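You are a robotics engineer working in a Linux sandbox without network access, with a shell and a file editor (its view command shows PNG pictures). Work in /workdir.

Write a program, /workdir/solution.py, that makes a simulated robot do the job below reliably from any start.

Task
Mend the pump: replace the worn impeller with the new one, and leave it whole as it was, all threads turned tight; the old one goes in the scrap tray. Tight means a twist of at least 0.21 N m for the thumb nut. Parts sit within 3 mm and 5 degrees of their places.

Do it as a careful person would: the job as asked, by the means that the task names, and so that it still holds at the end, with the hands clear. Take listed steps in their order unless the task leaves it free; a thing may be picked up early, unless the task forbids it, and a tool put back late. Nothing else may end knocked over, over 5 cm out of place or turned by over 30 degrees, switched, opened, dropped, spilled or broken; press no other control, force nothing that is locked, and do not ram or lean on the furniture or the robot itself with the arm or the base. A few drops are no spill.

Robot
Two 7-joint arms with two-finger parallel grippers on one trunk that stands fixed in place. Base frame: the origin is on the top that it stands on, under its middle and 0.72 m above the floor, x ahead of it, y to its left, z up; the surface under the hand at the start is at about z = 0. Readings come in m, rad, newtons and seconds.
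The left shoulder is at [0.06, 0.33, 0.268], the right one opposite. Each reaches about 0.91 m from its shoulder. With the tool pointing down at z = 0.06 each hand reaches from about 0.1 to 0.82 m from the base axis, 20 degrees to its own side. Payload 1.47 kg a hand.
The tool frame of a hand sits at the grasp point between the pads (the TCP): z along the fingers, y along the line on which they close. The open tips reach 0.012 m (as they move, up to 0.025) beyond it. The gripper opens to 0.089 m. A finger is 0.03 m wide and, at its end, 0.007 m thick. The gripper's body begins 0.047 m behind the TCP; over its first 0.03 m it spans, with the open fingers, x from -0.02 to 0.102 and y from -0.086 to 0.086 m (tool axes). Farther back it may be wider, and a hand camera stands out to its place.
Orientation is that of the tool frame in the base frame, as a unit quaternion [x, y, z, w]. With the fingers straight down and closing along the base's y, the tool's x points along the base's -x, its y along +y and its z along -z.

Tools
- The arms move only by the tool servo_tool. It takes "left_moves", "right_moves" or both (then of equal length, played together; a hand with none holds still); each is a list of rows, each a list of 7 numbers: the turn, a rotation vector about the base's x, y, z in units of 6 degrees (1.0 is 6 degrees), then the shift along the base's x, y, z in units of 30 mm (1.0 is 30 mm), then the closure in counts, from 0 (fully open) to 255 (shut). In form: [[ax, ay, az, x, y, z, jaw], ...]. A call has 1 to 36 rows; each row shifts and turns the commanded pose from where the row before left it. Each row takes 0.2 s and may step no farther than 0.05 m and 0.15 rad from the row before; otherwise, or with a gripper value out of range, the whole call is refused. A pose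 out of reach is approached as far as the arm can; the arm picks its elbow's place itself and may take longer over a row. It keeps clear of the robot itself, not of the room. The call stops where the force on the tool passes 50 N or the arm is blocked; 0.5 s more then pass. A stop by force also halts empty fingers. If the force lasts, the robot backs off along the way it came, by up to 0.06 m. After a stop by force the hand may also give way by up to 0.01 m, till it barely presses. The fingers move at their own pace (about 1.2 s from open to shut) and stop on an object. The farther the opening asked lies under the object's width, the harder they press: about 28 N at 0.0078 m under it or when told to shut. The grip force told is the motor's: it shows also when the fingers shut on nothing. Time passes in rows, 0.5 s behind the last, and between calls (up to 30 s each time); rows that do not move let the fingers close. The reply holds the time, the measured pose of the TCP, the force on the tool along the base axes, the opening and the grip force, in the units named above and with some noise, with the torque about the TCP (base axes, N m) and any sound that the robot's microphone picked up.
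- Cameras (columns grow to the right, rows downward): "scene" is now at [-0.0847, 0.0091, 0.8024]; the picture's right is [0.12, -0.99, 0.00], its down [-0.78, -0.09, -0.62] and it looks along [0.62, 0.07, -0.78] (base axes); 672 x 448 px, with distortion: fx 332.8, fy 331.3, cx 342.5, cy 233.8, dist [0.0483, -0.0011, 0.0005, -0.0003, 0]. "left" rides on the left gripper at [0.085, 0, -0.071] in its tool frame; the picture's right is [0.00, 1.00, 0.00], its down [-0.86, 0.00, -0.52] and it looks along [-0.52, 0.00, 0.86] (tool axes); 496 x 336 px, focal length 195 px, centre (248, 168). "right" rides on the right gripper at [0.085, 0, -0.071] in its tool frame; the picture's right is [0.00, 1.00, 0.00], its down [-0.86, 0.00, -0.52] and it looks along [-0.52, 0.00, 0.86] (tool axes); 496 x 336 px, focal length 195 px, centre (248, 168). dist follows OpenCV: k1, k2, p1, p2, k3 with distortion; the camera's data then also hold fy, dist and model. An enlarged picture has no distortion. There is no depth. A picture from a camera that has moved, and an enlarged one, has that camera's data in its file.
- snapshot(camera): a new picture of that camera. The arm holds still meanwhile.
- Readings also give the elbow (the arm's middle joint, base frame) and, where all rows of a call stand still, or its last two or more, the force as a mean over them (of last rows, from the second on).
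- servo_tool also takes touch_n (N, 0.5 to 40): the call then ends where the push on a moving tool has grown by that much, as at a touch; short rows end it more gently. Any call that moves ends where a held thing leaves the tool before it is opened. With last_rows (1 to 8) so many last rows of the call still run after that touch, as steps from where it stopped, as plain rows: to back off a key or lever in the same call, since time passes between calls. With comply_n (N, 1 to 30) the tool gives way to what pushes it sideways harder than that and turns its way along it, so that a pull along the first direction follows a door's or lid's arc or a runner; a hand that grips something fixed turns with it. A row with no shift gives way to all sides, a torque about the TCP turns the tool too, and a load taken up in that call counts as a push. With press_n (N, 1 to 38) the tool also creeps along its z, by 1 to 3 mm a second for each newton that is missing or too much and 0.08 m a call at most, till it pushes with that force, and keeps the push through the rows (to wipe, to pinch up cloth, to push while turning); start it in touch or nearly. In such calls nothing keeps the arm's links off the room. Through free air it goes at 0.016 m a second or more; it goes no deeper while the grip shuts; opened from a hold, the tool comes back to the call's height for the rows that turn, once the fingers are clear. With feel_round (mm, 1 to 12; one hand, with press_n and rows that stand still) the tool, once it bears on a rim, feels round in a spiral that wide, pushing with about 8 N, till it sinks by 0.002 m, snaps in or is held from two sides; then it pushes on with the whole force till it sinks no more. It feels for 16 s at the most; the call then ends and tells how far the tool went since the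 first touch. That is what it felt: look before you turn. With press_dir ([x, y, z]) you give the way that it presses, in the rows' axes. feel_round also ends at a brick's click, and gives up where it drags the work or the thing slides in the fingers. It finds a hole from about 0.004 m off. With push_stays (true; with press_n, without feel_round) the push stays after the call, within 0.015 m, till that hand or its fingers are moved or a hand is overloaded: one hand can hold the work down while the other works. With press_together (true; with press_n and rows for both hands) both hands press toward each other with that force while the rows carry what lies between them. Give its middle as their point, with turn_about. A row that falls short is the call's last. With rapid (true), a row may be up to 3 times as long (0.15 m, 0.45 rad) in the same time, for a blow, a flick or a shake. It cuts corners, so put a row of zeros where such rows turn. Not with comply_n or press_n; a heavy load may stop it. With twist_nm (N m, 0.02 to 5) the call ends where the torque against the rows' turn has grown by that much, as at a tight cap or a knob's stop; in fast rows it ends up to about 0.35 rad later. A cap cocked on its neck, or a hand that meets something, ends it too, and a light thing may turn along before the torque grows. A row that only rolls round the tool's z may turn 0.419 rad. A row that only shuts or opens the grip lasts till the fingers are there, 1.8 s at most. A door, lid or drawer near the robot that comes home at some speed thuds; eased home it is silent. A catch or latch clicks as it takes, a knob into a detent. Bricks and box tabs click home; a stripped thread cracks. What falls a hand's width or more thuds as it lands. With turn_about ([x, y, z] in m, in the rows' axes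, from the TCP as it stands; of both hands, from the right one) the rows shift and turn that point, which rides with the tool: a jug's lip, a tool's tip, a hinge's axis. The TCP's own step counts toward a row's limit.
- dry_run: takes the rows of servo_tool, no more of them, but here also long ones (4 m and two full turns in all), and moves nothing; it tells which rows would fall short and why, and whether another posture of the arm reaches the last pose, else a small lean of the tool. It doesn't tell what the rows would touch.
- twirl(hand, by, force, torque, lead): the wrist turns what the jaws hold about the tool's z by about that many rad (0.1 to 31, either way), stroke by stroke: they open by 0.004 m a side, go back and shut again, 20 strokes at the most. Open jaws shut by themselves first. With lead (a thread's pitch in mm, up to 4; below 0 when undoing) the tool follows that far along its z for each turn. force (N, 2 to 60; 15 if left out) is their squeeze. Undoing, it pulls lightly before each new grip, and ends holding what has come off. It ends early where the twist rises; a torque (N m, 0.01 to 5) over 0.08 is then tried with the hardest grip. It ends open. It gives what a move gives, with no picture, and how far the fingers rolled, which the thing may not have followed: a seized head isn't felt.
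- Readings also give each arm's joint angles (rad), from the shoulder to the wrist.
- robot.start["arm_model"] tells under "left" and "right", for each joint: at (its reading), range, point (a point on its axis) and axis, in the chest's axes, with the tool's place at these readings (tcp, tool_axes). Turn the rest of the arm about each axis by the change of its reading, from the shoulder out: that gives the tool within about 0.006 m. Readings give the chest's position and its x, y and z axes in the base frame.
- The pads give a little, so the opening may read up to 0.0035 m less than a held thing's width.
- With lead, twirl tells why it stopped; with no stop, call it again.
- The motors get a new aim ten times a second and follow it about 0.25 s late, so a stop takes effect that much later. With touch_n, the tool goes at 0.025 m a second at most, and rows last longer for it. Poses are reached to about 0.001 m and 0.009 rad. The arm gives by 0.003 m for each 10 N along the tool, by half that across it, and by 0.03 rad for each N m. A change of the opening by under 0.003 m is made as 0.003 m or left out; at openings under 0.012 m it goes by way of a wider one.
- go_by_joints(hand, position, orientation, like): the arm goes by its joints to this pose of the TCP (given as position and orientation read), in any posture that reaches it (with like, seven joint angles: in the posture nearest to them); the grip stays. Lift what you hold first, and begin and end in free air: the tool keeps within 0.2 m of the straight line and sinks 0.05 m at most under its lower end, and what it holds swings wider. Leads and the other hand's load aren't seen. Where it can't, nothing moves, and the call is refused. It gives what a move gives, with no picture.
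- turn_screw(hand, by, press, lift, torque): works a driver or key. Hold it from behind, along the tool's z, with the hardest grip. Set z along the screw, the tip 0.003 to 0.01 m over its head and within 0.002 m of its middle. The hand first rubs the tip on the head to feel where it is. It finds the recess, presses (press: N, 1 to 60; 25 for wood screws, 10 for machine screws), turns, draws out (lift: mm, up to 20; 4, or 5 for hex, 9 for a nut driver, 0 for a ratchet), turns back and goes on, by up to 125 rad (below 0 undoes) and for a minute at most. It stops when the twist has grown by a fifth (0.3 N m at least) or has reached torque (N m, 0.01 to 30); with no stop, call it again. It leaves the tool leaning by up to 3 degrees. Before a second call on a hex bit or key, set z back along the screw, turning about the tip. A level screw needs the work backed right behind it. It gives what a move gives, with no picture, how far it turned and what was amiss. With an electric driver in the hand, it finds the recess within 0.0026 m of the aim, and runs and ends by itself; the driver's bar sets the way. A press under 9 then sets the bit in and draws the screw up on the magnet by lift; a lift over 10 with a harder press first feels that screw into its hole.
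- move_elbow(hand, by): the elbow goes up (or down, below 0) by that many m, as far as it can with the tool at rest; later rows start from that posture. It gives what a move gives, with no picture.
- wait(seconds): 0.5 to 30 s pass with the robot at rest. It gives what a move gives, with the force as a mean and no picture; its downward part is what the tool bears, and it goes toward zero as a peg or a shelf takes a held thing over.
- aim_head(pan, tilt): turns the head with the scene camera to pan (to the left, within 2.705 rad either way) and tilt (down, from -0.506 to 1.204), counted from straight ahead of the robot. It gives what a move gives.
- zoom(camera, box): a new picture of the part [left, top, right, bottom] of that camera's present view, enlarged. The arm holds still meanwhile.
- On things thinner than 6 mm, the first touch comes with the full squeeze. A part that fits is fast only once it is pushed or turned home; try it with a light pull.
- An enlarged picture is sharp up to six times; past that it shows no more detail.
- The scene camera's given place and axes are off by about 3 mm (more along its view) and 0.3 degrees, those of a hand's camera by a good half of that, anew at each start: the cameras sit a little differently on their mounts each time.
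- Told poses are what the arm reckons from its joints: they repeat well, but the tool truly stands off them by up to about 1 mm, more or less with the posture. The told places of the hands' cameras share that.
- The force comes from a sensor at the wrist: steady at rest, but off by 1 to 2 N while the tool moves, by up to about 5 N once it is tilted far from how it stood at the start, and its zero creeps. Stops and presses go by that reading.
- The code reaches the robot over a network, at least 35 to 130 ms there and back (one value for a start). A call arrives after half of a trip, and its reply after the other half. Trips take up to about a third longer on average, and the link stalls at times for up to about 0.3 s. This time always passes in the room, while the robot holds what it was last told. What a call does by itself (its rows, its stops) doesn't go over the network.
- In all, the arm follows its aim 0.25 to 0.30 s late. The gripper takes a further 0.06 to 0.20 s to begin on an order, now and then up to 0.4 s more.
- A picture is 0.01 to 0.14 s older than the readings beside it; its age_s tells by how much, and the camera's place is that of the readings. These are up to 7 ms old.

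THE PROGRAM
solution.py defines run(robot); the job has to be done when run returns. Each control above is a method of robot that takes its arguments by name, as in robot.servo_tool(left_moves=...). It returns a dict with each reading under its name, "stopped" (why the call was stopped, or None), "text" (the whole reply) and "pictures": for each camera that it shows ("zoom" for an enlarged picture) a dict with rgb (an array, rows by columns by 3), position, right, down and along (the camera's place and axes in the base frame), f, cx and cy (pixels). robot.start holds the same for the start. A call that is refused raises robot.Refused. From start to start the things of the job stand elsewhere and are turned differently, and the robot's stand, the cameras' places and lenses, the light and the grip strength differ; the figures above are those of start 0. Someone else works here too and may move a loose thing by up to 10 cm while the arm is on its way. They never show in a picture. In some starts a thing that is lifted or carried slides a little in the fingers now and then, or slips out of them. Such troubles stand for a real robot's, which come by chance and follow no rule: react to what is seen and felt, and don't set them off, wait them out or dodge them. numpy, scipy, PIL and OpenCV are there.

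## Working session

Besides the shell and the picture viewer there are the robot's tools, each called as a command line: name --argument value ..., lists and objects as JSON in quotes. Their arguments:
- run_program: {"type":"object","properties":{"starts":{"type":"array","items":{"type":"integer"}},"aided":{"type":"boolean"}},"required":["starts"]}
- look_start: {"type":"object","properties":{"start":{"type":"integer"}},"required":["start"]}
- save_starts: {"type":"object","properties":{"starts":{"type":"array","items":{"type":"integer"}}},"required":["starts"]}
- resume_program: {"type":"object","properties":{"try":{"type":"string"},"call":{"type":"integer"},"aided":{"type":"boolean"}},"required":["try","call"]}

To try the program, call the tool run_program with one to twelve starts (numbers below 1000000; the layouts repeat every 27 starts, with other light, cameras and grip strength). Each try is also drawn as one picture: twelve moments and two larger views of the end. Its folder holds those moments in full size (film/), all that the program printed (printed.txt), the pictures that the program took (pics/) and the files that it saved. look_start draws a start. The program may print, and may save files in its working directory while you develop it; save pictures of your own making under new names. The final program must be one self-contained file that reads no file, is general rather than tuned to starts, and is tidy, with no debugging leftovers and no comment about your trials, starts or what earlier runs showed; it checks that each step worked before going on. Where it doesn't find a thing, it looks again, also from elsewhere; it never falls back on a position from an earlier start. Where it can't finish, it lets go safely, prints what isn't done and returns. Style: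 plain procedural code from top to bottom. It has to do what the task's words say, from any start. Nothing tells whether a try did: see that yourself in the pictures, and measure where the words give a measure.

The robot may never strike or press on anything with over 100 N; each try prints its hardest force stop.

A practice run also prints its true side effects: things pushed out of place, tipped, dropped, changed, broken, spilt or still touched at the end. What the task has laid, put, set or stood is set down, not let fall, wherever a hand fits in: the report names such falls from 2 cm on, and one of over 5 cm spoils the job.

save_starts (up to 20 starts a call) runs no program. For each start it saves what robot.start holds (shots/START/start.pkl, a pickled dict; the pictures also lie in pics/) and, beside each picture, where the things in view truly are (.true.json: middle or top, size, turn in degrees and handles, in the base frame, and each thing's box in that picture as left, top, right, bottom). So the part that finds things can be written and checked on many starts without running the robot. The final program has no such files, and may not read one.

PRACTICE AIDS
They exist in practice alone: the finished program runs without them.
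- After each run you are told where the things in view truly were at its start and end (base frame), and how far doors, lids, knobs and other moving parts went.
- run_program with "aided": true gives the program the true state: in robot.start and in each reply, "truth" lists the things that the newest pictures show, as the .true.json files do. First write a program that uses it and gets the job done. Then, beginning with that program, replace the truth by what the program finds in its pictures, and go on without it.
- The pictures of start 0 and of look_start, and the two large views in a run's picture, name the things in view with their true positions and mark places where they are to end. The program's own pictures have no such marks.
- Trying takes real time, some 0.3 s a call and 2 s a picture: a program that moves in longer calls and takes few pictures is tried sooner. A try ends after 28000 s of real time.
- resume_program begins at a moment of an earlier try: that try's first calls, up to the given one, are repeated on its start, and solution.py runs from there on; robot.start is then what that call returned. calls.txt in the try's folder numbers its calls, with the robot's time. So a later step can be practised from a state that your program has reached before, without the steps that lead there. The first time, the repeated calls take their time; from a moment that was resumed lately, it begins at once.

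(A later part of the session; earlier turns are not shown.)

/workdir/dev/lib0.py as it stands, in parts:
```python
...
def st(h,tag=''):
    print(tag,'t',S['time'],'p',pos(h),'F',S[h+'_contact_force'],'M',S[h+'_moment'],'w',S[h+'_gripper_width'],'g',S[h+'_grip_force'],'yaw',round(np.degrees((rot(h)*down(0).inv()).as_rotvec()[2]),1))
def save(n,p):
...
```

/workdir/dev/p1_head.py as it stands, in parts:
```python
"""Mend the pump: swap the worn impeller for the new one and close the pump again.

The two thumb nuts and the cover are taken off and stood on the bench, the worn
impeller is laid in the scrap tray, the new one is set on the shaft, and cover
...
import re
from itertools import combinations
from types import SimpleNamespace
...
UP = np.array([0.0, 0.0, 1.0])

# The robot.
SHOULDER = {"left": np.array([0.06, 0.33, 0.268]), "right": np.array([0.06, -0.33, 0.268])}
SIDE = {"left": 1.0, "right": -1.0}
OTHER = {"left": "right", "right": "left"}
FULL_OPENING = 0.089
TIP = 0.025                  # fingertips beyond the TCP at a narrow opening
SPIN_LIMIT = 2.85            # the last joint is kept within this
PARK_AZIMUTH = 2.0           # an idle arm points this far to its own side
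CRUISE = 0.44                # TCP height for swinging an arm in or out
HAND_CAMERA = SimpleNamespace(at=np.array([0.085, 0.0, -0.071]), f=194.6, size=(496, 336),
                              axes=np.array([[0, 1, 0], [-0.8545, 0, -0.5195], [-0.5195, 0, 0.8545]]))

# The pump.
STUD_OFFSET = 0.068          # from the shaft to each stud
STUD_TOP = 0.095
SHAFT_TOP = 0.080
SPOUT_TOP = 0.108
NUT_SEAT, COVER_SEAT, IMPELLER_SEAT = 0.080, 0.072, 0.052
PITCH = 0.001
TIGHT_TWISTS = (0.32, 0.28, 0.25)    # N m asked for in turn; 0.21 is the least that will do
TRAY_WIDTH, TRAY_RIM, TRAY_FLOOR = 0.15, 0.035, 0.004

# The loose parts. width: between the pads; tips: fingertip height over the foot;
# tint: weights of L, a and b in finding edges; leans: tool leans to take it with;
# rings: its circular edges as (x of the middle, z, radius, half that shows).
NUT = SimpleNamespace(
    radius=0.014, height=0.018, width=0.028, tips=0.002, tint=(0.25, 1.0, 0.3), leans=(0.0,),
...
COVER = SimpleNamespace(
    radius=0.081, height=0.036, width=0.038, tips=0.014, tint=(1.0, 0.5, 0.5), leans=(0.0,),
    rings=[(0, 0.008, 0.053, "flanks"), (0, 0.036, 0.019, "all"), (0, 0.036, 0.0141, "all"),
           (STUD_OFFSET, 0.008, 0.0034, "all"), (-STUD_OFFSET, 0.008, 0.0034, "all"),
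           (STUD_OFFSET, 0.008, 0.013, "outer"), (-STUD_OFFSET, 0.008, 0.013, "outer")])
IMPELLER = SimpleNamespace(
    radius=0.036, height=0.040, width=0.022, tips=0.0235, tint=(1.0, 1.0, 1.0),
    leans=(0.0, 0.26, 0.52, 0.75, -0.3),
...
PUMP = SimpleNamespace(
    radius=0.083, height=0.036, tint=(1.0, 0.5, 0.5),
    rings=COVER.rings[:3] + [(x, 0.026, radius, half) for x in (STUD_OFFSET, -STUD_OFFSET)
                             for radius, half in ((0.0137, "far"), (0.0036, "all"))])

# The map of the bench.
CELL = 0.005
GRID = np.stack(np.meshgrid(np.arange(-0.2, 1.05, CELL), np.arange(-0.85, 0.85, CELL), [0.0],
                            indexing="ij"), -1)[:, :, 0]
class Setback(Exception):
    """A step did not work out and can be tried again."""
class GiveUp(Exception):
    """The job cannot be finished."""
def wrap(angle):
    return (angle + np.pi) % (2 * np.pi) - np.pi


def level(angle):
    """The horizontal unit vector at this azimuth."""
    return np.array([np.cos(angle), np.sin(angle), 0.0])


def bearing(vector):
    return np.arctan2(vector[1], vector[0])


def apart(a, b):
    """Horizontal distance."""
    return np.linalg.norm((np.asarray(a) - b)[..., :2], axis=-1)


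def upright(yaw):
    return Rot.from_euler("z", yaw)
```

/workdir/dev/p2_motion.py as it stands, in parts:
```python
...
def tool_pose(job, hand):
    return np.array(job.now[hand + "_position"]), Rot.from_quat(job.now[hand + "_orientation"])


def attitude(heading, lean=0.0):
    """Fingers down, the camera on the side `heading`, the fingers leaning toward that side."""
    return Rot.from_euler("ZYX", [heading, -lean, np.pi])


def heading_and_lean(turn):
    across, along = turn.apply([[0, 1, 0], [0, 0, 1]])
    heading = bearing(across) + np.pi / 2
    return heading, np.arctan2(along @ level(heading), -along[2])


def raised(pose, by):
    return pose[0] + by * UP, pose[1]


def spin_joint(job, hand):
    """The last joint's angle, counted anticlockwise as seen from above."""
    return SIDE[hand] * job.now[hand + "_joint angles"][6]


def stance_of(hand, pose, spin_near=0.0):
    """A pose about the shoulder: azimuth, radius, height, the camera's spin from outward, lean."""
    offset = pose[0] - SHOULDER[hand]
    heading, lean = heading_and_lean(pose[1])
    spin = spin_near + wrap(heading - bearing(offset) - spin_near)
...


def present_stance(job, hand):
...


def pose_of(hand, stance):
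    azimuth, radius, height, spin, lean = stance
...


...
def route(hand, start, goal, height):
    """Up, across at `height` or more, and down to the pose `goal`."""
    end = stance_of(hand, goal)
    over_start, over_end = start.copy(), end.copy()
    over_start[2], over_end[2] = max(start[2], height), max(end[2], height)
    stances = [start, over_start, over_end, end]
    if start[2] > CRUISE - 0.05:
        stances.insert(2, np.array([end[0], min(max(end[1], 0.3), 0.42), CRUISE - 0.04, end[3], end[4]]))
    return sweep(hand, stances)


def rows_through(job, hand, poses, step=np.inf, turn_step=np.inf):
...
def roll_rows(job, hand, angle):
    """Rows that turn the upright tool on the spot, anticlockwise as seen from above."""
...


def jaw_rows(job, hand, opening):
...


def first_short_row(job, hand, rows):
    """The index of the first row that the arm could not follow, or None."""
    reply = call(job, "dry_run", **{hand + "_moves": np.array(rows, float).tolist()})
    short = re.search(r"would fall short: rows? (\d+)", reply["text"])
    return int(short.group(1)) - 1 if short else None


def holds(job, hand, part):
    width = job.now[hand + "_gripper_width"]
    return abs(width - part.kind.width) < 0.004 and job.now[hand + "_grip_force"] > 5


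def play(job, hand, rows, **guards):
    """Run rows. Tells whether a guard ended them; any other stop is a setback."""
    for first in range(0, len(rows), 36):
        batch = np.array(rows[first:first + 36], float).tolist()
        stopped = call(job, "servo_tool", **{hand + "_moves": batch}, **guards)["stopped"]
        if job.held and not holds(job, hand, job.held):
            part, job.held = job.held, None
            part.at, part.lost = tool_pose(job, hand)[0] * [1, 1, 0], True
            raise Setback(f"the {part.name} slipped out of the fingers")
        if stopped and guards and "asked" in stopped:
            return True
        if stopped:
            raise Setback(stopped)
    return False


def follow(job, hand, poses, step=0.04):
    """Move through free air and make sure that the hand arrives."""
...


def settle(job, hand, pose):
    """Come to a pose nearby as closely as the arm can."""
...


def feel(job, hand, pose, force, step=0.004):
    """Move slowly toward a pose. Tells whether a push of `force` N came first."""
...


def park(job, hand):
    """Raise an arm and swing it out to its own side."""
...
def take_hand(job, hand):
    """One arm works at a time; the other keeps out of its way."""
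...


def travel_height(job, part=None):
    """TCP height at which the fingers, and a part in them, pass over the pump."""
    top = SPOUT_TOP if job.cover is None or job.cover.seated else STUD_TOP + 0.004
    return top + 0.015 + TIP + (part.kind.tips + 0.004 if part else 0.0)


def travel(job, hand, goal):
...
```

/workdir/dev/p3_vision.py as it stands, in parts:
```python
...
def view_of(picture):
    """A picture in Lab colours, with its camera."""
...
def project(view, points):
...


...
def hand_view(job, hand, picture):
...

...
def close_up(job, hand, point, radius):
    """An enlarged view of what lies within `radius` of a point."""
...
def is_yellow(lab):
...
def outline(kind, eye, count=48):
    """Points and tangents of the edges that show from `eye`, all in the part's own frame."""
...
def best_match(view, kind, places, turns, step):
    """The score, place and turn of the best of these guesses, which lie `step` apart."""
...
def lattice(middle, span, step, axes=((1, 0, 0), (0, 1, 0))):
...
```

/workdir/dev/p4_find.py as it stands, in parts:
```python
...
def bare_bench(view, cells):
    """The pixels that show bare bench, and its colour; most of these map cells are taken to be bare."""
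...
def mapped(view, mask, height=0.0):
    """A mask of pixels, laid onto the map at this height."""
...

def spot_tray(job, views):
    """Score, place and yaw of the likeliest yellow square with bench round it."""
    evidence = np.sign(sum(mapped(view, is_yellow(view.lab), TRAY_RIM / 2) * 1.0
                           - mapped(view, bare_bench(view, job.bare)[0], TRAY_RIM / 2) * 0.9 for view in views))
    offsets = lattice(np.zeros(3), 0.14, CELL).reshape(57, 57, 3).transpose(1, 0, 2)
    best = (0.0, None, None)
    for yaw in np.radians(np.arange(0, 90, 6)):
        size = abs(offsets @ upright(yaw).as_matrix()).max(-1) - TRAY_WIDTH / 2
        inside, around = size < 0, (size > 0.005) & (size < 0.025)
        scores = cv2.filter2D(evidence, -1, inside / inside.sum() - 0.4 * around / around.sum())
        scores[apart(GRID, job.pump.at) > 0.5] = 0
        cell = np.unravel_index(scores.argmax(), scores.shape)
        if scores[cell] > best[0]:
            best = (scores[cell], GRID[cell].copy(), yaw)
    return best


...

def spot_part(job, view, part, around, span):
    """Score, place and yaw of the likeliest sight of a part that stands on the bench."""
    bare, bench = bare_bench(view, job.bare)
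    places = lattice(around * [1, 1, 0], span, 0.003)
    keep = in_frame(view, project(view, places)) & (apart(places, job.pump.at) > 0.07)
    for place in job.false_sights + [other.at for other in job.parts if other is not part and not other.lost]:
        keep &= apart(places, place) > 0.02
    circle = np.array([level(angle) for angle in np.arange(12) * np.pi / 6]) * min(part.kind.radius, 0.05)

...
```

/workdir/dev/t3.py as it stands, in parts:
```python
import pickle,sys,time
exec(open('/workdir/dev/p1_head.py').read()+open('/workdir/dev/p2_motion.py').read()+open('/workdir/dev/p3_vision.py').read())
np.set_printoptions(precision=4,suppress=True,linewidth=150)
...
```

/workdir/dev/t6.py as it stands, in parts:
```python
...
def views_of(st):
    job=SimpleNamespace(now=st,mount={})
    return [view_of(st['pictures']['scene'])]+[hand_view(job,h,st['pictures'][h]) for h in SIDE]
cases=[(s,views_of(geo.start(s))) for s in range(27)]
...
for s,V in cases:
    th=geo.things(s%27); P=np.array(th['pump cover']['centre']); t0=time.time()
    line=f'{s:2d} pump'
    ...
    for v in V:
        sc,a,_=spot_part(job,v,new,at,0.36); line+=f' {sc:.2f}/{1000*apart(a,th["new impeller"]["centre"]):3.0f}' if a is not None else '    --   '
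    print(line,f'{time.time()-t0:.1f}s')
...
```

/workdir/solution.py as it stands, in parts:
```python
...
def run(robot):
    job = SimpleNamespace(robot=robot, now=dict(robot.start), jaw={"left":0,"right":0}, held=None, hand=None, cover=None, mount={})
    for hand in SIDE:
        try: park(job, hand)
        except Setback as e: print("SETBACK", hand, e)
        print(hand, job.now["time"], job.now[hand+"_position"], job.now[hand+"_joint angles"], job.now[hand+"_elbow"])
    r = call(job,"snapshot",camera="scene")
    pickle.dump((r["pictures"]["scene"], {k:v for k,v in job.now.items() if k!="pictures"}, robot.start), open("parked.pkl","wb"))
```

View /workdir/dev/v.png

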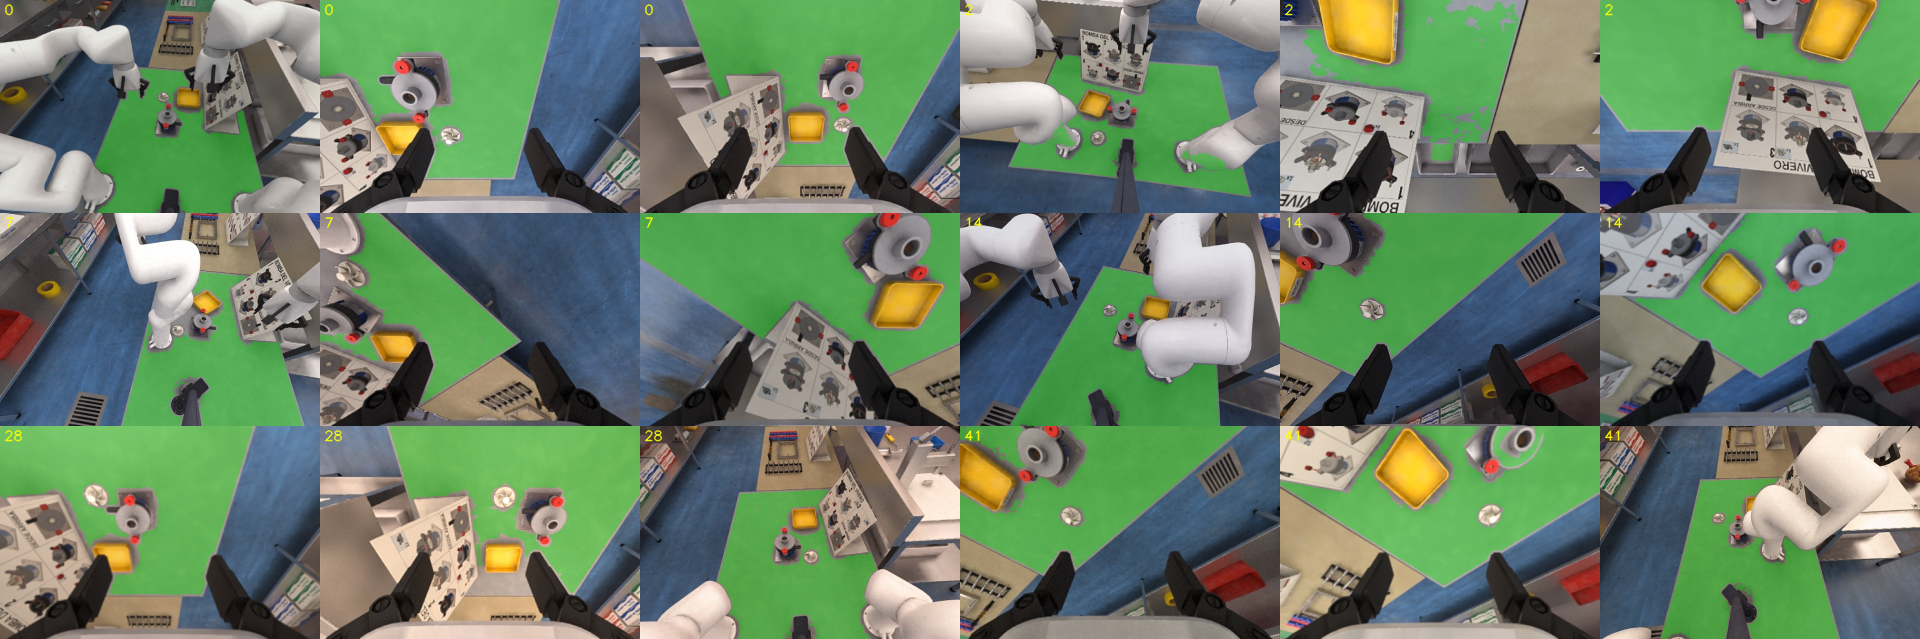

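```bash
cd /workdir; python3 - <<'EOF'
s=open('dev/p4_find.py').read()
a=s.index('    evidence = np.sign('); b=s.index('    offsets = lattice(np.zeros(3), 0.14')
s=s[:a]+'''    evidence = np.zeros(GRID.shape[:2])
    for view in views:
        yellow, bare = is_yellow(view.lab), bare_bench(view, job.bare)[0]
        evidence += mapped(view, yellow, TRAY_FLOOR) & mapped(view, yellow, TRAY_RIM - 0.003)
        evidence -= 9 * (mapped(view, bare) | mapped(view, bare, TRAY_RIM))
    evidence = np.sign(evidence)
'''+s[b:]
s=s.replace("inside, around = size < 0, (size > 0.005) & (size < 0.025)","inside, around = size < -0.002, (size > 0) & (size < 0.02)")
s+='''def look_around(job, around):
    """Views of a place, one after the other: from the hands high above it, and from the head."""
    for hand in sorted(SIDE, key=lambda hand: (hand != job.hand, apart(around, SHOULDER[hand]))):
        offset = around - SHOULDER[hand]
        azimuth, radius = np.clip(bearing(offset), -1.6, 1.6), np.clip(apart(offset, 0), 0.3, 0.52)
        for swing, spin in ((0.0, -1.6), (0.0, 1.6), (0.45, 0.0), (-0.45, 0.0)):
            take_hand(job, hand)
            vantage = pose_of(hand, [azimuth + swing, radius, LOOKOUT, spin, 0.0])
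            poses = route(hand, present_stance(job, hand), vantage, LOOKOUT)
            if can_follow(job, hand, poses):
                follow(job, hand, poses)
                yield snapshot(job, hand)
        park(job, hand)
        call(job, "aim_head", pan=float(np.clip(bearing(around), -1.3, 1.3)),
             tilt=float(min(np.arctan2(0.8, apart(around, 0) + 0.08), 1.2)))
        yield snapshot(job, "scene")


def search(job, name, spot, enough, around, views=()):
    """The place and yaw that `spot` gives in the best of these views, or else in a new one."""
    score, at, yaw = max(map(spot, views), key=lambda found: found[0], default=(0.0, None, None))
    more = look_around(job, around)
    while score < enough:
        view = next(more, None)
        if view is None:
            raise GiveUp(f"the {name} cannot be found")
        score, at, yaw = spot(view)
    return at, yaw


def find_part(job, part, around, span, views=()):
    part.lost = True
    part.at, part.yaw = search(job, part.name, lambda view: spot_part(job, view, part, around, span), 0.8,
                               around, views)
    part.lost = part.seated = False


def find_tray(job, views):
    job.tray.at, job.tray.yaw = search(job, "scrap tray", lambda seen: spot_tray(job, [seen] if seen is not views
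                                                                                 else views), 0.55, job.pump.at, [views])
    job.tray.at[2] = TRAY_FLOOR


def new_part(name, kind, colour, at, yaw, seated):
    return SimpleNamespace(name=name, kind=kind, colour=colour, at=at, yaw=yaw, seated=seated, lost=False,
                           seat=at, grip=None)


def place_seats(job):
    """Work out from the pump's place where each part sits on it."""
    middle, ear = job.pump.at * [1, 1, 0], STUD_OFFSET * level(job.pump.yaw)
    for part, offset in zip(job.parts, (ear, -ear, 0, 0, 0)):
        part.seat = middle + offset + part.kind.seat * UP
        if part.seated:
            part.at, part.yaw = part.seat, job.pump.yaw


def survey(job):
    """Swing the arms out of the way, and find the pump, the bare bench, the tray and the new impeller."""
    pictures = job.robot.start["pictures"]
    views = [view_of(pictures["scene"])] + [hand_view(job, hand, pictures[hand]) for hand in SIDE]
    for hand in SIDE:
        park(job, hand)
    views.append(snapshot(job, "scene"))
    job.pump.at, job.pump.yaw = search(job, "pump", spot_pump, 0.45, np.array([0.4, 0.0, 0.0]), views)
    place_seats(job)
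    job.bare = abs(apart(GRID, job.pump.at) - 0.17) < 0.07
    job.bare = np.any([mapped(view, bare_bench(view, job.bare)[0]) for view in views], axis=0)
    find_tray(job, views)
    find_part(job, job.new, job.pump.at, 0.4, views)
    known = (apart(GRID, job.pump.at) < 0.13) | (apart(GRID, job.tray.at) < 0.125) | (apart(GRID, job.new.at) < 0.07)
    job.headroom = CELL * ndimage.distance_transform_edt(ndimage.binary_closing(job.bare | known, iterations=3))


'''
open('dev/p4_find.py','w').write(s)

h=open('dev/p1_head.py').read()
a=h.index('# The robot.'); b=h.index('# The map of the bench.')
h=h[:a]+'''# The robot.
SHOULDER = {"left": np.array([0.06, 0.33, 0.268]), "right": np.array([0.06, -0.33, 0.268])}
SIDE = {"left": 1.0, "right": -1.0}
FULL_OPENING = 0.089
TIP = 0.025                  # fingertips beyond the TCP at a narrow opening
SPIN_LIMIT = 2.85            # the last joint is kept within this
SPIN_MIDDLE = -0.3           # the left camera's turn from outward in the middle of that range
PARK_AZIMUTH = 2.0           # an idle arm points this far to its own side
CRUISE = 0.44                # TCP height for swinging an arm in or out
LOOKOUT = 0.35               # TCP height for searching the bench
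HOVER = 0.07                 # how far over its grasp a hand looks at a part
HEADINGS = np.arange(24) * np.pi / 12
HAND_CAMERA = SimpleNamespace(at=np.array([0.085, 0.0, -0.071]), f=194.6, size=(496, 336),
                              axes=np.array([[0, 1, 0], [-0.8545, 0, -0.5195], [-0.5195, 0, 0.8545]]))
# Balls (x, y, z, radius in the tool frame) for fingers, knuckles, camera, palm and wrist.
HAND_SHAPE = np.array([[0, 0.027, 0.011, 0.014], [0, -0.027, 0.011, 0.014], [0, 0.05, -0.035, 0.025],
                       [0, -0.05, -0.035, 0.025], [0.08, 0.025, -0.075, 0.028], [0.08, -0.025, -0.075, 0.028],
                       [0, 0, -0.09, 0.043], [0, 0, -0.17, 0.05], [0, 0, -0.247, 0.055]])

# The pump.
STUD_OFFSET = 0.068          # from the shaft to each stud
STUD_TOP = 0.095
SPOUT_TOP = 0.108
PITCH = 0.001
TIGHT_TWISTS = (0.32, 0.28, 0.25)    # N m asked for in turn; 0.21 is the least that will do
TRAY_WIDTH, TRAY_RIM, TRAY_FLOOR = 0.15, 0.035, 0.004

# The loose parts. width: between the pads; tips: fingertip height over the foot;
# mouth, rest, seat: height of the foot as it meets its pin, when pushed on, and when home;
# tint: weights of L, a and b in finding edges; leans: tool leans to take it with;
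# rings: its circular edges as (x of the middle, z, radius, what of it shows).
NUT = SimpleNamespace(
    radius=0.014, height=0.018, width=0.028, tips=0.002, mouth=STUD_TOP, rest=0.086, seat=0.080,
    tint=(0.25, 1.0, 0.3), leans=(0.0, 0.26, 0.52),
    rings=[(0, 0.005, 0.0137, "near"), (0, 0.018, 0.0137, "far"), (0, 0.018, 0.0036, "all")])
COVER = SimpleNamespace(
    radius=0.081, height=0.036, width=0.038, tips=0.014, mouth=STUD_TOP, rest=0.072, seat=0.072,
    tint=(1.0, 0.5, 0.5), leans=(0.0, 0.26, 0.52),
    rings=[(0, 0.008, 0.053, "flanks"), (0, 0.036, 0.019, "all"), (0, 0.036, 0.0141, "all")]
    + [(x, 0.008, radius, shows) for x in (STUD_OFFSET, -STUD_OFFSET)
       for radius, shows in ((0.0034, "all"), (0.013, "outer"))])
IMPELLER = SimpleNamespace(
    radius=0.036, height=0.040, width=0.022, tips=0.0235, mouth=0.080, rest=0.052, seat=0.052,
    tint=(1.0, 1.0, 1.0), leans=(0.0, 0.26, 0.52, 0.75, -0.3),
    rings=[(0, 0.0015, 0.036, "near"), (0, 0.0025, 0.036, "far"), (0, 0.040, 0.0093, "all")])
# The cover with the nuts on it.
PUMP = SimpleNamespace(
    radius=0.083, height=0.036, tint=(1.0, 0.5, 0.5),
    rings=COVER.rings[:3] + [(x, 0.026, radius, shows) for x in (STUD_OFFSET, -STUD_OFFSET)
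                             for radius, shows in ((0.0137, "far"), (0.0036, "all"))])

'''+h[b:]
open('dev/p1_head.py','w').write(h)

s=open('dev/p4_find.py').read().replace('NUT_SEAT','NUT.seat').replace('COVER_SEAT','COVER.seat'); open('dev/p4_find.py','w').write(s)
m=open('dev/p2_motion.py').read()
m=m.replace("end = stance_of(hand, goal)\n","end = stance_of(hand, goal, SIDE[hand] * SPIN_MIDDLE)\n")
m=m.replace("if start[2] > CRUISE - 0.05:","if start[2] > CRUISE - 0.03:")
m=m.replace('''def holds(job''','''def can_follow(job, hand, poses):
    rows = rows_through(job, hand, poses)
    return len(rows) <= 36 and first_short_row(job, hand, rows) is None


def holds(job''')
m=m.replace("job.cover is None or job.cover.seated","job.cover.seated")
open('dev/p2_motion.py','w').write(m)
EOF
cat > dev/p5_plan.py <<'EOF'
# ---------------------------------------------------------------- choosing a hand, a grip and a place

def grip_for(kind, lean, heading=0.0):
    """The tool's pose in the frame of the part that it holds."""
    turn = attitude(heading, lean)
    return (kind.tips + 0.015 * abs(np.sin(lean))) * UP - TIP * turn.apply(UP), turn


def holding(grip, foot, yaw):
    """The tool's pose when the part stands upright at `foot`."""
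    return foot + upright(yaw).apply(grip[0]), upright(yaw) * grip[1]


def held_at(job, hand, part):
    """The place and turn of the part in the hand."""
    position, turn = tool_pose(job, hand)
    own = turn * part.grip[1].inv()
    return position - own.apply(part.grip[0]), own


def obstacles(job, part, foot):
    """Upright cylinders (x, y, radius, top) that a hand must keep clear of with the part at `foot`."""
    things = [(shoulder, 0.065, 0.34) for shoulder in SHOULDER.values()] + [(np.array([-0.01, 0.0]), 0.06, 1.0)]
    if foot[2] < 0.04:
        things += [(job.pump.at, 0.053, 0.08), (job.pump.at, 0.095, 0.012)]
        things += [(nut.seat, radius, top) for nut in job.nuts for radius, top in ((0.018, 0.072), (0.003, STUD_TOP))]
        for other in job.parts:
            if other is not part and not other.lost:
                things += [(other.at, other.kind.radius, other.at[2] + other.kind.tips),
                           (other.at, other.kind.width / 2, other.at[2] + other.kind.height)]
    if apart(foot, job.tray.at) > TRAY_WIDTH / 2:
        things.append((job.tray.at, 0.09, TRAY_RIM))
    return np.array([[*at[:2], radius, top] for at, radius, top in things])


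def on_map(image, points):
    cells = np.round((points[..., :2] - GRID[0, 0, :2]) / CELL).astype(int)
    cells = np.clip(cells, 0, np.array(image.shape) - 1)
    return image[cells[..., 0], cells[..., 1]]


def efforts(job, hand, part, grip, foot, yaws):
    """How awkward it is to hold the part at `foot` at each yaw; 0 is easy, over 15 not worth a try."""
    turned = Rot.from_rotvec(np.outer(yaws, UP))
    positions, axes = foot + turned.apply(grip[0]), (turned * grip[1]).as_matrix()
    balls = positions[:, None] + (axes @ HAND_SHAPE[:, :3].T).transpose(0, 2, 1)

    wrists = balls[:, -1] - SHOULDER[hand]
    reach = np.hypot(apart(wrists, 0) - 0.076, wrists[:, 2])
    effort = np.maximum(0.24 - reach, reach - 0.56).clip(0) / 0.03 + 20 * ((reach < 0.14) | (reach > 0.645))

    spins = yaws + heading_and_lean(grip[1])[0] - bearing(foot - SHOULDER[hand]) - SIDE[hand] * SPIN_MIDDLE
    effort += 0.1 * abs(wrap(spins)) + (abs(wrap(spins)) - 2.0).clip(0) * 2 + 20 * (abs(wrap(spins)) > SPIN_LIMIT)

    things = obstacles(job, part, foot)
    gaps = np.hypot((apart(balls[:, :, None], things) - things[:, 2]).clip(0),
                    (balls[:, :, None, 2] - things[:, 3]).clip(0)).min(-1) - HAND_SHAPE[:, 3]
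    effort += ((0.025 - gaps).clip(0) / 0.01).sum(1) + 10 * (gaps < -0.003).any(1)
    return effort + ((HAND_SHAPE[:, 3] + 0.02 - on_map(job.headroom, balls)).clip(0) / 0.1).sum(1)


def yaws_for(job, part, foot):
    """The ways round that the part may be put at `foot`."""
    if part.kind is not COVER:
        return HEADINGS
    return (job.pump.yaw if foot is part.seat else part.yaw) + np.array([0, np.pi])


def way_to(job, hand, part, grip, foot, first=()):
    """The easiest yaw at which the hand can bring the part to `foot` after the poses `first`, or None."""
    yaws = yaws_for(job, part, foot)
    effort = efforts(job, hand, part, grip, foot, yaws) + (np.array([0, 5]) if part.kind is COVER else 0)
    start = stance_of(hand, first[-1], SIDE[hand] * SPIN_MIDDLE) if first else present_stance(job, hand)
    for k in np.argsort(effort)[:12]:
        onward = route(hand, start, holding(grip, foot, yaws[k]), travel_height(job, part))
        if effort[k] < 15 and can_follow(job, hand, [*first, *onward]):
            return yaws[k]
    return None


def choose_grasp(job, part, goal):
    """A hand, grip and yaw to take the part with and, if there is a goal, to bring it there; or None."""
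    straight = goal is part.seat or (part.seated and part.kind is not IMPELLER)
    options = []
    for hand, lean in product(SIDE, (0.0,) if straight else part.kind.leans):
        grip = grip_for(part.kind, lean)
        yaws = yaws_for(job, part, part.at)
        effort = efforts(job, hand, part, grip, part.at, yaws) + 3 * abs(lean) + 2 * (hand != job.hand)
        if goal is not None:
            effort += efforts(job, hand, part, grip, goal, yaws_for(job, part, goal)).min()
        options += [(cost, hand, lean, yaw) for cost, yaw in zip(effort, yaws) if cost < 17]
    options.sort()
    for hand in dict.fromkeys(option[1] for option in options):
        take_hand(job, hand)
        dead_ends = set()
        for _, _, lean, heading in (option for option in options if option[1] == hand):
            yaw = part.yaw if part.kind is COVER else heading
            grip = grip_for(part.kind, lean, heading - yaw)
            grasp = holding(grip, part.at, yaw)
            poses = route(hand, present_stance(job, hand), raised(grasp, HOVER), travel_height(job)) + [grasp]
            if lean in dead_ends or not can_follow(job, hand, poses):
                continue
            if goal is None or way_to(job, hand, part, grip, goal, poses) is not None:
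                return hand, grip, yaw
            dead_ends.add(lean)
    return None


def free_spots(job, hand, part):
    """Places on the bare bench for the part in this hand, the handiest first."""
    spots = GRID[::4, ::4].reshape(-1, 3)
    spots = spots[apart(spots, job.pump.at) < 0.4]
    room = np.minimum(on_map(CELL * ndimage.distance_transform_edt(job.bare), spots), on_map(job.headroom, spots))
    things = np.vstack([obstacles(job, part, np.zeros(3))] + [[*at[:2], 0.03, 0] for at in job.bad_spots])
    room = np.minimum(room, (apart(spots[:, None], things) - things[:, 2]).min(1)) - part.kind.radius
    goal = job.tray.at if part is job.worn else part.seat
    hands = {hand, min(SIDE, key=lambda other: 2 * (other != hand) + min(
        efforts(job, other, part, grip_for(part.kind, lean), goal, HEADINGS).min() + 3 * abs(lean)
        for lean in (part.kind.leans if part is job.worn else (0.0,))))}
    cost = apart(spots, job.pump.at) + 3 * (0.07 - room).clip(0) + 10 * (room < 0.015)
    for user in hands:
        cost += 3 * (abs(apart(spots, SHOULDER[user]) - 0.46) - 0.13).clip(0)
    chosen = []
    for k in np.argsort(cost):
        if cost[k] < 10 and len(chosen) < 8 and all(apart(spots[k], spot) > 0.05 for spot in chosen):
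            chosen.append(spots[k])
    return chosen


EOF
sed -i 's/^from itertools import combinations/from itertools import combinations, product/' dev/p1_head.py
cat > dev/p6_steps.py <<'EOF'
# ---------------------------------------------------------------- handling a part

def roll_range(job, hand):
    """How far the last joint can turn either way at the present place."""
    ends = []
    for limit in (-SPIN_LIMIT, SPIN_LIMIT):
        angle = limit - spin_joint(job, hand)
        rows = roll_rows(job, hand, angle)
        short = first_short_row(job, hand, rows)
        ends.append(limit if short is None else spin_joint(job, hand) + angle * max(short - 0.5, 0) / len(rows))
    return ends


def calibrate(job, hand, thing):
    """Look at one thing from three sides to learn where it is and how the camera sits on the hand."""
    low, high = roll_range(job, hand)
    position, views = tool_pose(job, hand)[0], []
    for spin, rise in zip(np.linspace(low, high, 7)[1::2], (0.02, 0.0, 0.01)):
        play(job, hand, roll_rows(job, hand, spin - spin_joint(job, hand)))
        follow(job, hand, [(position + rise * UP, tool_pose(job, hand)[1])])
        views.append(close_up(job, hand, thing.at + 0.6 * thing.kind.height * UP, thing.kind.radius + 0.02))
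    fits = [fit_standing(view, thing, thing.at, 0.021) for view in views]
    middle = fit_standing(views[1], thing, np.median([fit.at for fit in fits], axis=0), 0.006)
    freedom = np.array([0.005, 0.005, 0, 0, 0, 0.05 * (thing.kind in (COVER, PUMP))])
    fit = fit_outline(views, thing.kind, np.mean([fit.at for fit in fits], axis=0), middle.turn, freedom,
                      np.array([0.002, 0.002, 0.003, 0.003, 0.003, 0.003]))
    if fit.share < 0.45:
        raise Setback(f"the {hand} camera's views do not agree")
    job.mount[hand] = fit.mount
    thing.at, thing.yaw = fit.at, bearing(fit.turn.apply([1, 0, 0]))
    place_seats(job)


def hover_over(job, hand, part, grip, yaw):
    job.jaw[hand] = 0.0
    travel(job, hand, raised(holding(grip, part.at, yaw), HOVER))


def look_at(job, hand, part):
    """From over its place, measure where a part stands. Tells whether it is there."""
    view = close_up(job, hand, part.at + 0.5 * part.kind.height * UP, part.kind.radius + 0.02)
    fit = fit_standing(view, part, part.at, 0.004 if part.seated else 0.018)
    if fit.share > 0.45:
        part.at, part.yaw = fit.at, bearing(fit.turn.apply([1, 0, 0]))
    return fit.share > 0.45


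def reach_for(job, part, goal):
    """Bring open fingers round a part, so that it can go on to `goal`. Gives the hand, or None."""
    for _ in range(4):
        if part.lost:
            find_part(job, part, part.at, 0.3)
        choice = choose_grasp(job, part, goal)
        if choice is None:
            return None
        hand, grip, part.yaw = choice
        hover_over(job, hand, part, grip, part.yaw)
        if hand not in job.mount and job.cover.seated:
            calibrate(job, hand, job.pump)
            continue
        if not look_at(job, hand, part):
            if part.seated:
                raise Setback(f"the {part.name} is not to be seen on the pump")
            find_part(job, part, part.at, 0.2, [snapshot(job, hand)])
        elif hand not in job.mount and goal is part.seat:
            calibrate(job, hand, part)
        else:
            break
    else:
        raise Setback(f"the {part.name} is not where it seemed to be")
    grasp = holding(grip, part.at, part.yaw)
    play(job, hand, jaw_rows(job, hand, part.kind.width + (0.012 if part.kind is NUT and part.seated else 0.018)))
    settle(job, hand, raised(grasp, part.kind.height - part.kind.tips + 0.012))
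    if feel(job, hand, grasp, 6):
        raise Setback(f"the fingers met something on the way to the {part.name}")
    settle(job, hand, grasp)
    return hand


def take_hold(job, hand, part):
    """Shut the fingers on a part that stands between them, and note how it sits in them."""
    if not holds(job, hand, part):
        play(job, hand, jaw_rows(job, hand, 0.0))
    if not holds(job, hand, part):
        raise Setback(f"the fingers missed the {part.name}")
    position, turn = tool_pose(job, hand)
    if part.kind is not COVER:
        part.yaw = heading_and_lean(turn)[0]
    own = upright(part.yaw).inv()
    part.grip, job.held = (own.apply(position - part.at) * [1, 0, 1], own * turn), part


def pick_up(job, part, goal=None):
    """Take a part off the pump or the bench. Gives the hand, or None if none can bring it to `goal`."""
    hand = reach_for(job, part, goal)
    if hand is None:
        return None
    if part.kind is NUT and part.seated:
        unscrew(job, hand, part)
    take_hold(job, hand, part)
    lift = part.kind.mouth + 0.006 - part.at[2] if part.seated else 0.016
    force, part.seated = 36 if part.seated and part.kind is not NUT else 8, False
    if feel(job, hand, raised(tool_pose(job, hand), lift), force):
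        raise Setback(f"the {part.name} does not lift")
    overhang = max(part.kind.radius + 0.028 - apart(part.at, nut.seat) for nut in job.nuts)
    if part.at[2] < 0.04 and overhang > 0:
        position, turn = tool_pose(job, hand)
        feel(job, hand, (position + (overhang + 0.005) * level(bearing(part.at - job.pump.at)), turn), 8)
    return hand


def check_grip(job, hand, part):
    """See whether the part has slid in the fingers, and allow for it."""
    at, turn = held_at(job, hand, part)
    view = close_up(job, hand, at + 0.5 * part.kind.height * UP, part.kind.radius + 0.012)
    fit = fit_held(view, part, at, turn)
    if fit.share > 0.4:
        position, tool = tool_pose(job, hand)
        part.grip = fit.turn.inv().apply(position - fit.at), fit.turn.inv() * tool


def let_go(job, hand, part):
    """Open the fingers round a part that stands by itself, and rise clear of it."""
    at, turn = held_at(job, hand, part)
    part.at, part.yaw, job.held = at, bearing(turn.apply([1, 0, 0])), None
    play(job, hand, jaw_rows(job, hand, part.kind.width + 0.012))
    if feel(job, hand, raised(tool_pose(job, hand), part.kind.height - part.kind.tips + 0.008), 8):
        raise Setback(f"the fingers caught on the {part.name}")


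def lower(job, hand, part, foot, yaw):
    """From over `foot`, set the part down there and let go of it."""
    check_grip(job, hand, part)
    pose = holding(part.grip, foot, yaw)
    follow(job, hand, [(pose[0] * [1, 1, 0] + tool_pose(job, hand)[0][2] * UP, pose[1])], 0.015)
    touched = feel(job, hand, raised(pose, 0.008), 4) or feel(job, hand, raised(pose, -0.012), 4, 0.002)
    if not touched or held_at(job, hand, part)[0][2] > foot[2] + 0.006:
        job.bad_spots.append(foot)
        raise Setback(f"the {part.name} found no firm footing")
    let_go(job, hand, part)
    part.at[2] = foot[2]


def put_on_bench(job, hand, part):
    for spot in free_spots(job, hand, part):
        yaw = way_to(job, hand, part, part.grip, spot)
        if yaw is not None:
            travel(job, hand, raised(holding(part.grip, spot, yaw), 0.05))
            return lower(job, hand, part, spot, yaw)
    raise Setback(f"there is no room on the bench for the {part.name}")


def set_aside(job, part):
    """Move a part from where it is to a handy place on the bench."""
    hand = pick_up(job, part)
    if hand is None:
        raise Setback(f"neither hand can get at the {part.name}")
    put_on_bench(job, hand, part)


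def carry(job, part, goal, rise):
    """Bring a part to `rise` over its goal, by way of the bench if need be. Gives the hand and the yaw."""
    hand = pick_up(job, part, goal)
    if hand is None:
        set_aside(job, part)
        hand = pick_up(job, part, goal)
    yaw = None if hand is None else way_to(job, hand, part, part.grip, goal)
    if yaw is None:
        raise Setback(f"neither hand can bring the {part.name} to its place")
    travel(job, hand, raised(holding(part.grip, goal, yaw), rise))
    return hand, yaw


# ---------------------------------------------------------------- the threads

def regrip_rows(job, hand, axis, spin):
    """Rows that let go of a nut, centre on its axis, roll the last joint to `spin` and grip again."""
    rows = jaw_rows(job, hand, NUT.width + 0.009)
    rows += rows_through(job, hand, [(axis, attitude(heading_and_lean(tool_pose(job, hand)[1])[0]))], 0.01, 0.1)
    return rows + roll_rows(job, hand, spin - spin_joint(job, hand)) + jaw_rows(job, hand, 0.0)


def unscrew(job, hand, nut):
    """Turn a nut that stands between the fingers until a light pull lifts it."""
    low, high = roll_range(job, hand)
    axis, risen = tool_pose(job, hand)[0], 0.0
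    if high - low < 1.0:
        raise Setback(f"the wrist has no room to turn the {nut.name}")
    for _ in range(int(10 * 2 * np.pi / (high - low)) + 1):
        play(job, hand, regrip_rows(job, hand, axis + risen * UP, low) + roll_rows(job, hand, high - low))
        if not holds(job, hand, nut):
            raise Setback(f"the fingers missed the {nut.name}")
        risen = min(risen + PITCH * (high - low) / (2 * np.pi), NUT.rest - nut.at[2])
        before = tool_pose(job, hand)
        if not feel(job, hand, raised(before, 0.008), 8):
            nut.at = nut.at + (risen + tool_pose(job, hand)[0][2] - before[0][2]) * UP
            return
    raise Setback(f"the {nut.name} does not come off its thread")


def run_down(job, hand, nut, axis):
    """Turn a nut clockwise, stroke by stroke, until it begins to bind."""
    low, high = roll_range(job, hand)
    if high - low < 1.0:
        raise Setback(f"the wrist has no room to turn the {nut.name}")
    for _ in range(int(9 * 2 * np.pi / (high - low)) + 1):
        rows = regrip_rows(job, hand, axis + 0.0005 * UP, high)
        play(job, hand, rows + [[0, 0, 0, 0, 0, -PITCH / 0.03, job.jaw[hand]]])
        if not holds(job, hand, nut):
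            raise Setback(f"the fingers missed the {nut.name}")
        if play(job, hand, roll_rows(job, hand, low - high), twist_nm=0.15):
            return play(job, hand, regrip_rows(job, hand, axis, (low + high) / 2))
    raise Setback(f"the {nut.name} does not take its thread")


def screw_tight(job, hand, nut):
    """Turn home a nut that has been put on its stud and stands between the fingers."""
    axis = holding(grip_for(NUT, 0.0), nut.seat, 0.0)[0]
    for twist in TIGHT_TWISTS:
        run_down(job, hand, nut, axis)
        reply = call(job, "twirl", hand=hand, by=4.0, force=30, lead=PITCH * 1000, torque=twist)
        play(job, hand, jaw_rows(job, hand, NUT.width + 0.012))
        if "rose to the torque" in reply["text"]:
            return
    raise Setback(f"the {nut.name} does not turn tight")


# ---------------------------------------------------------------- the steps of the job

def push_on(job, hand, part, yaw):
    """From over its seat, find the pin with the part and push it down on it."""
    kind = part.kind

    def pose(offset, height):
        return holding(part.grip, part.seat * [1, 1, 0] + offset + height * UP, yaw)

    probes = [np.zeros(3)] + [radius * level(yaw + k * np.pi / 3) for radius in (0.0017, 0.0033)
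                              for k in (0, 3, 1, 4, 2, 5)]
    for offset in probes:
        check_grip(job, hand, part)
        settle(job, hand, pose(offset, kind.mouth + 0.005))
        feel(job, hand, pose(offset, kind.rest - 0.004), 5, 0.002)
        if held_at(job, hand, part)[0][2] < kind.mouth - 0.004:
            break
        feel(job, hand, pose(offset, kind.mouth + 0.005), 8)
    else:
        raise Setback(f"the {part.name} does not find its pin")
    for force in (12, 25, 38):
        if held_at(job, hand, part)[0][2] < kind.rest + 0.0015:
            return
        feel(job, hand, raised(tool_pose(job, hand), kind.rest - 0.003 - force / 2500
                               - held_at(job, hand, part)[0][2]), force, 0.001)
    if held_at(job, hand, part)[0][2] > kind.rest + 0.0025:
        raise Setback(f"the {part.name} does not go home")


def check_seated(job, hand, part):
    """Look at a part that has been put on the pump and measure how it sits."""
    travel(job, hand, raised(holding(grip_for(part.kind, 0.0, heading_and_lean(tool_pose(job, hand)[1])[0]),
                                     part.seat, 0.0), HOVER))
    play(job, hand, jaw_rows(job, hand, FULL_OPENING))
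    view = close_up(job, hand, part.seat + 0.5 * part.kind.height * UP, part.kind.radius + 0.02)
    heights = part.seat + np.outer(np.arange(-0.002, 0.03, 0.001), UP)
    _, at, turn = best_match(view, part.kind, heights, [upright(part.yaw)], 0.0015)
    fit = fit_outline([view], part.kind, at, turn, np.array([0.0005, 0.0005, 0.005, 0, 0, 0.01]))
    part.at = fit.at
    if fit.share < 0.45 or np.linalg.norm(fit.at - part.seat) > 0.0025:
        raise Setback(f"the {part.name} does not sit right")


def refit(job, part):
    """Put a part on the pump; a nut is turned tight."""
    hand, yaw = carry(job, part, part.seat, part.kind.mouth + 0.015 - part.kind.seat)
    push_on(job, hand, part, yaw)
    part.seated = True
    if part.kind is NUT:
        part.at, job.held = part.seat, None
        screw_tight(job, hand, part)
    else:
        let_go(job, hand, part)
    check_seated(job, hand, part)


def in_tray(job, at):
    inside = upright(job.tray.yaw).inv().apply(at - job.tray.at)
    return abs(inside[:2]).max() < TRAY_WIDTH / 2 - IMPELLER.radius


def scrap(job, part):
    """Lay a part in the scrap tray."""
    hand, yaw = carry(job, part, job.tray.at, 0.08)
    for _ in range(3):
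        expected = job.tray.at
        find_tray(job, [snapshot(job, hand)])
        if apart(job.tray.at, expected) < 0.015:
            break
        yaw = way_to(job, hand, part, part.grip, job.tray.at)
        if yaw is None:
            raise Setback("the scrap tray is out of this hand's reach")
        travel(job, hand, raised(holding(part.grip, job.tray.at, yaw), 0.08))
    lower(job, hand, part, job.tray.at, yaw)
    hover_over(job, hand, part, part.grip, yaw)
    find_tray(job, [snapshot(job, hand)])
    if not look_at(job, hand, part) or not in_tray(job, part.at):
        raise Setback(f"the {part.name} is not in the scrap tray")


def recover(job):
    """After a setback, free the hand: stand what it holds on the bench, and rise."""
    hand = job.hand
    if hand is None:
        return
    if job.held is None:
        play(job, hand, jaw_rows(job, hand, job.now[hand + "_gripper_width"] + 0.01))
    position, turn = tool_pose(job, hand)
    if feel(job, hand, raised((position, turn), max(travel_height(job, job.held) - position[2], 0.001)), 15):
        raise Setback("the hand is caught")
    if job.held:
        put_on_bench(job, hand, job.held)


def persist(job, step, *arguments):
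    """Do a step, and after a setback start it afresh."""
    for attempt in range(6):
        try:
            if attempt:
                recover(job)
            return step(job, *arguments)
        except Setback as setback:
            print("Setback:", setback)
    raise GiveUp("too many setbacks")


def withdraw(job):
    """Let go safely and take the hand clear of the work."""
    try:
        recover(job)
        if job.hand:
            park(job, job.hand)
    except Setback as setback:
        print("The hand could not be taken clear:", setback)


def run(robot):
    nowhere = np.zeros(3)
    nuts = [new_part("thumb nut", NUT, "red", nowhere, 0.0, True) for _ in range(2)]
    cover = new_part("pump cover", COVER, "grey", nowhere, 0.0, True)
    worn = new_part("worn impeller", IMPELLER, "brown", nowhere, 0.0, True)
    new = new_part("new impeller", IMPELLER, "white", nowhere, 0.0, False)
    job = SimpleNamespace(
        robot=robot, now=dict(robot.start), jaw={"left": 0.0, "right": 0.0}, hand=None, held=None, mount={},
        pump=SimpleNamespace(kind=PUMP), tray=SimpleNamespace(), nuts=nuts, cover=cover, worn=worn, new=new,
        parts=[*nuts, cover, worn, new], false_sights=[], bad_spots=[])
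    steps = [("find the pump, the tray and the new impeller", survey),
             ("take off the first nut", set_aside, nuts[0]),
             ("take off the second nut", set_aside, nuts[1]),
             ("take off the cover", set_aside, cover),
             ("lay the worn impeller in the scrap tray", scrap, worn),
             ("fit the new impeller", refit, new),
             ("fit the cover", refit, cover),
             ("fit and tighten the first nut", refit, nuts[0]),
             ("fit and tighten the second nut", refit, nuts[1])]
    try:
        while steps:
            persist(job, *steps[0][1:])
            steps.pop(0)
        print("The pump is mended.")
    except GiveUp as reason:
        print(f"Stopped, as {reason}. Not done:", "; ".join(step[0] for step in steps))
    withdraw(job)
EOF
cat > dev/tail.py <<'EOF'


# ======== development logging ========
import pickle, time, traceback
np.set_printoptions(precision=4, suppress=True, linewidth=170)
DEV = SimpleNamespace(job=None, n=0, calls=0, dry=0, truth={})
def log(*a): print(f"[{DEV.job.now['time']:6.1f} #{DEV.calls}]" if DEV.job else "", *a, flush=True)
def mm(v): return np.round(np.asarray(v) * 1000, 1).tolist()
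def true_of(part, near):
    t = DEV.job.now.get("truth")
    if not t: return None
    t = t["things"] if isinstance(t, dict) else t
    c = [x for x in t if x["name"] == getattr(part, "name", "pump cover")]
    if not c: return None
    x = min(c, key=lambda x: np.linalg.norm(np.array(x["centre"]) - near))
    return x
def versus(part, at, turn=None):
    h = part.kind.height / 2 * (turn.apply(UP) if turn is not None else UP)
    x = true_of(part, at + h)
    return "" if x is None else f"err {mm(at + h - x['centre'])} true tilt {x.get('tilt')} yaw {x['yaw']}"
_call = call
def call(job, control, **k):
    DEV.job = job; DEV.calls += 1
    r = _call(job, control, **k)
    if control == "dry_run":
        DEV.dry += 1
        if "would fall short" in r["text"] and DEV.dry < 400: print("      dry:", r["text"].split("would fall short")[1][:110].replace("\n", " "))
    elif control == "twirl": log("twirl", k["torque"], " | ".join(l for l in r["text"].split("\n") if not l.startswith(("time", "left_", "right_", "chest", "head")))[:330])
    elif control == "servo_tool":
        h = "left" if "left_moves" in k else "right"
        odd = [l for l in r["text"].split("\n") if not l.startswith(("time", "left_", "right_", "chest", "head", "stopped", "truth")) and "asked" not in l and l.strip()]
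        if r["stopped"] or odd or np.linalg.norm(r[h + "_contact_force"]) > 8:
            log("   stop" if r["stopped"] else "   note", {a: b for a, b in k.items() if "moves" not in a}, "" if "asked" in str(r["stopped"]) else r["stopped"], mm(r[h + "_position"]), r[h + "_contact_force"], r[h + "_moment"][2], r[h + "_gripper_width"], " ".join(odd)[:200])
    return r
def keep_view(view, tag, kind=None, fit=None):
    DEV.n += 1
    im = (cv2.cvtColor(view.lab, cv2.COLOR_Lab2BGR) * 255).round().clip(0, 255).astype(np.uint8)
    raw = {k: v for k, v in vars(view).items() if k not in ("lab", "hidden")}
    pickle.dump((raw, cv2.imencode(".png", im)[1], {k: v for k, v in DEV.job.now.items() if k != "pictures"}, DEV.job.hand, fit and (fit.at, fit.turn.as_quat())), open(f"v{DEV.n:03d}_{tag}.pkl", "wb"))
    if fit is not None:
        p, _ = outline(kind, fit.turn.inv().apply(view.at - fit.at), 64)
        for q in project(view, fit.at + fit.turn.apply(p)): cv2.circle(im, (int(q[0] * 8), int(q[1] * 8)), 7, (0, 255, 0), -1, cv2.LINE_AA, 3)
    cv2.imwrite(f"v{DEV.n:03d}_{tag}.jpg", im)
    return f"v{DEV.n:03d}"
_fit_standing = fit_standing
def fit_standing(view, part, at, span, *a, **k):
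    f = _fit_standing(view, part, at, span, *a, **k)
    log("  look", getattr(part, "name", "pump"), keep_view(view, "stand", part.kind, f), "at", mm(f.at), "moved", mm(f.at - at)[:2], f"share {f.share:.2f}", versus(part, f.at))
    return f
_fit_held = fit_held
def fit_held(view, part, at, turn):
    f = _fit_held(view, part, at, turn)
    log("  held", part.name, keep_view(view, "held", part.kind, f), "slid", mm(turn.inv().apply(f.at - at)), np.degrees((turn.inv() * f.turn).as_rotvec()).round(1)[1:], f"share {f.share:.2f}", versus(part, f.at, f.turn))
    return f
_fit_outline = fit_outline
def fit_outline(views, kind, at, turn, freedom, mount_freedom=np.zeros(6)):
    f = _fit_outline(views, kind, at, turn, freedom, mount_freedom)
    if mount_freedom.any(): log("  calibrated", mm(f.mount), "at", mm(f.at), f"yaw {np.degrees(bearing(f.turn.apply([1,0,0]))):.2f} share {f.share:.2f}")
    elif freedom[0] == 0.0005: log("  seated?", keep_view(views[0], "seat", kind, f), mm(f.at), f"share {f.share:.2f}")
    return f
_snapshot = snapshot
def snapshot(job, camera):
    v = _snapshot(job, camera); log("  snapshot", camera, keep_view(v, camera)); return v
def traced(name, show):
    inner = globals()[name]
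    def outer(*a, **k):
        r = inner(*a, **k); log(" ", name, show(r, *a)); return r
    globals()[name] = outer
traced("choose_grasp", lambda r, job, part, goal: (part.name, r and (r[0], np.round(heading_and_lean(upright(r[2]) * r[1][1]), 2).tolist())))
traced("roll_range", lambda r, job, hand: (np.round(r, 2).tolist(), "J7", spin_joint(job, hand), "spin", round(present_stance(job, hand)[3], 2)))
traced("spot_tray", lambda r, *a: (round(r[0], 2), r[1] is not None and mm(r[1])))
traced("spot_part", lambda r, job, view, part, *a: (part.name, round(float(r[0]), 2), r[1] is not None and mm(r[1])))
traced("let_go", lambda r, job, hand, part: (part.name, mm(part.at)))
traced("push_on", lambda r, job, hand, part, yaw: (part.name, "off seat", mm(held_at(job, hand, part)[0] - part.seat), job.now[hand + "_contact_force"]))
_persist = persist
def persist(job, step, *a):
    DEV.job = job
    pickle.dump({k: v for k, v in vars(job).items() if k not in ("robot", "now")}, open(f"job_{DEV.calls}.pkl", "wb"))
    log("==", step.__name__, *[p.name for p in a], "dry runs", DEV.dry)
    return _persist(job, step, *a)
EOF
cat > dev/build.sh <<'EOF'
#!/bin/sh
cd /workdir; cat dev/p[1-6]_*.py > solution.py
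[ "$1" = final ] || cat dev/tail.py $2 >> solution.py
python3 -c "import solution"; rm -rf __pycache__; wc -l solution.py
EOF
chmod +x dev/build.sh; dev/build.sh; python3 dev/t6.py | cut -d'|' -f2 | tr '\n' ' '
```

```text
1300 solution.py
 tray 1.07/  7   tray 1.05/  7   tray 1.12/  8   tray 1.13/  7   tray 1.12/  6   tray 1.13/  6   tray 1.03/ 11   tray 1.16/  8   tray 1.11/  5   tray 1.10/  9   tray 1.12/  7   tray 1.12/  7   tray 1.08/  5   tray 1.11/  5   tray 1.16/ 10   tray 1.17/  4   tray 1.14/ 11   tray 1.17/  7   tray 1.07/  0   tray 1.00/ 14   tray 1.18/  5   tray 1.09/  0   tray 1.11/ 13   tray 1.08/ 14   tray 1.18/  1   tray 1.10/  7   tray 1.10/ 11   tray 1.06/  5   tray 1.13/  0   tray 1.12/  8   tray 1.12/ 13   tray 1.18/  3   tray 1.15/  3   tray 1.03/ 10   tray 1.21/  4   tray 1.12/  5   tray 1.13/  2   tray 1.14/  5   tray 1.18/  4   tray 1.04/  4   tray 1.16/  4   tray 1.06/ 11   tray 1.16/  6  
```

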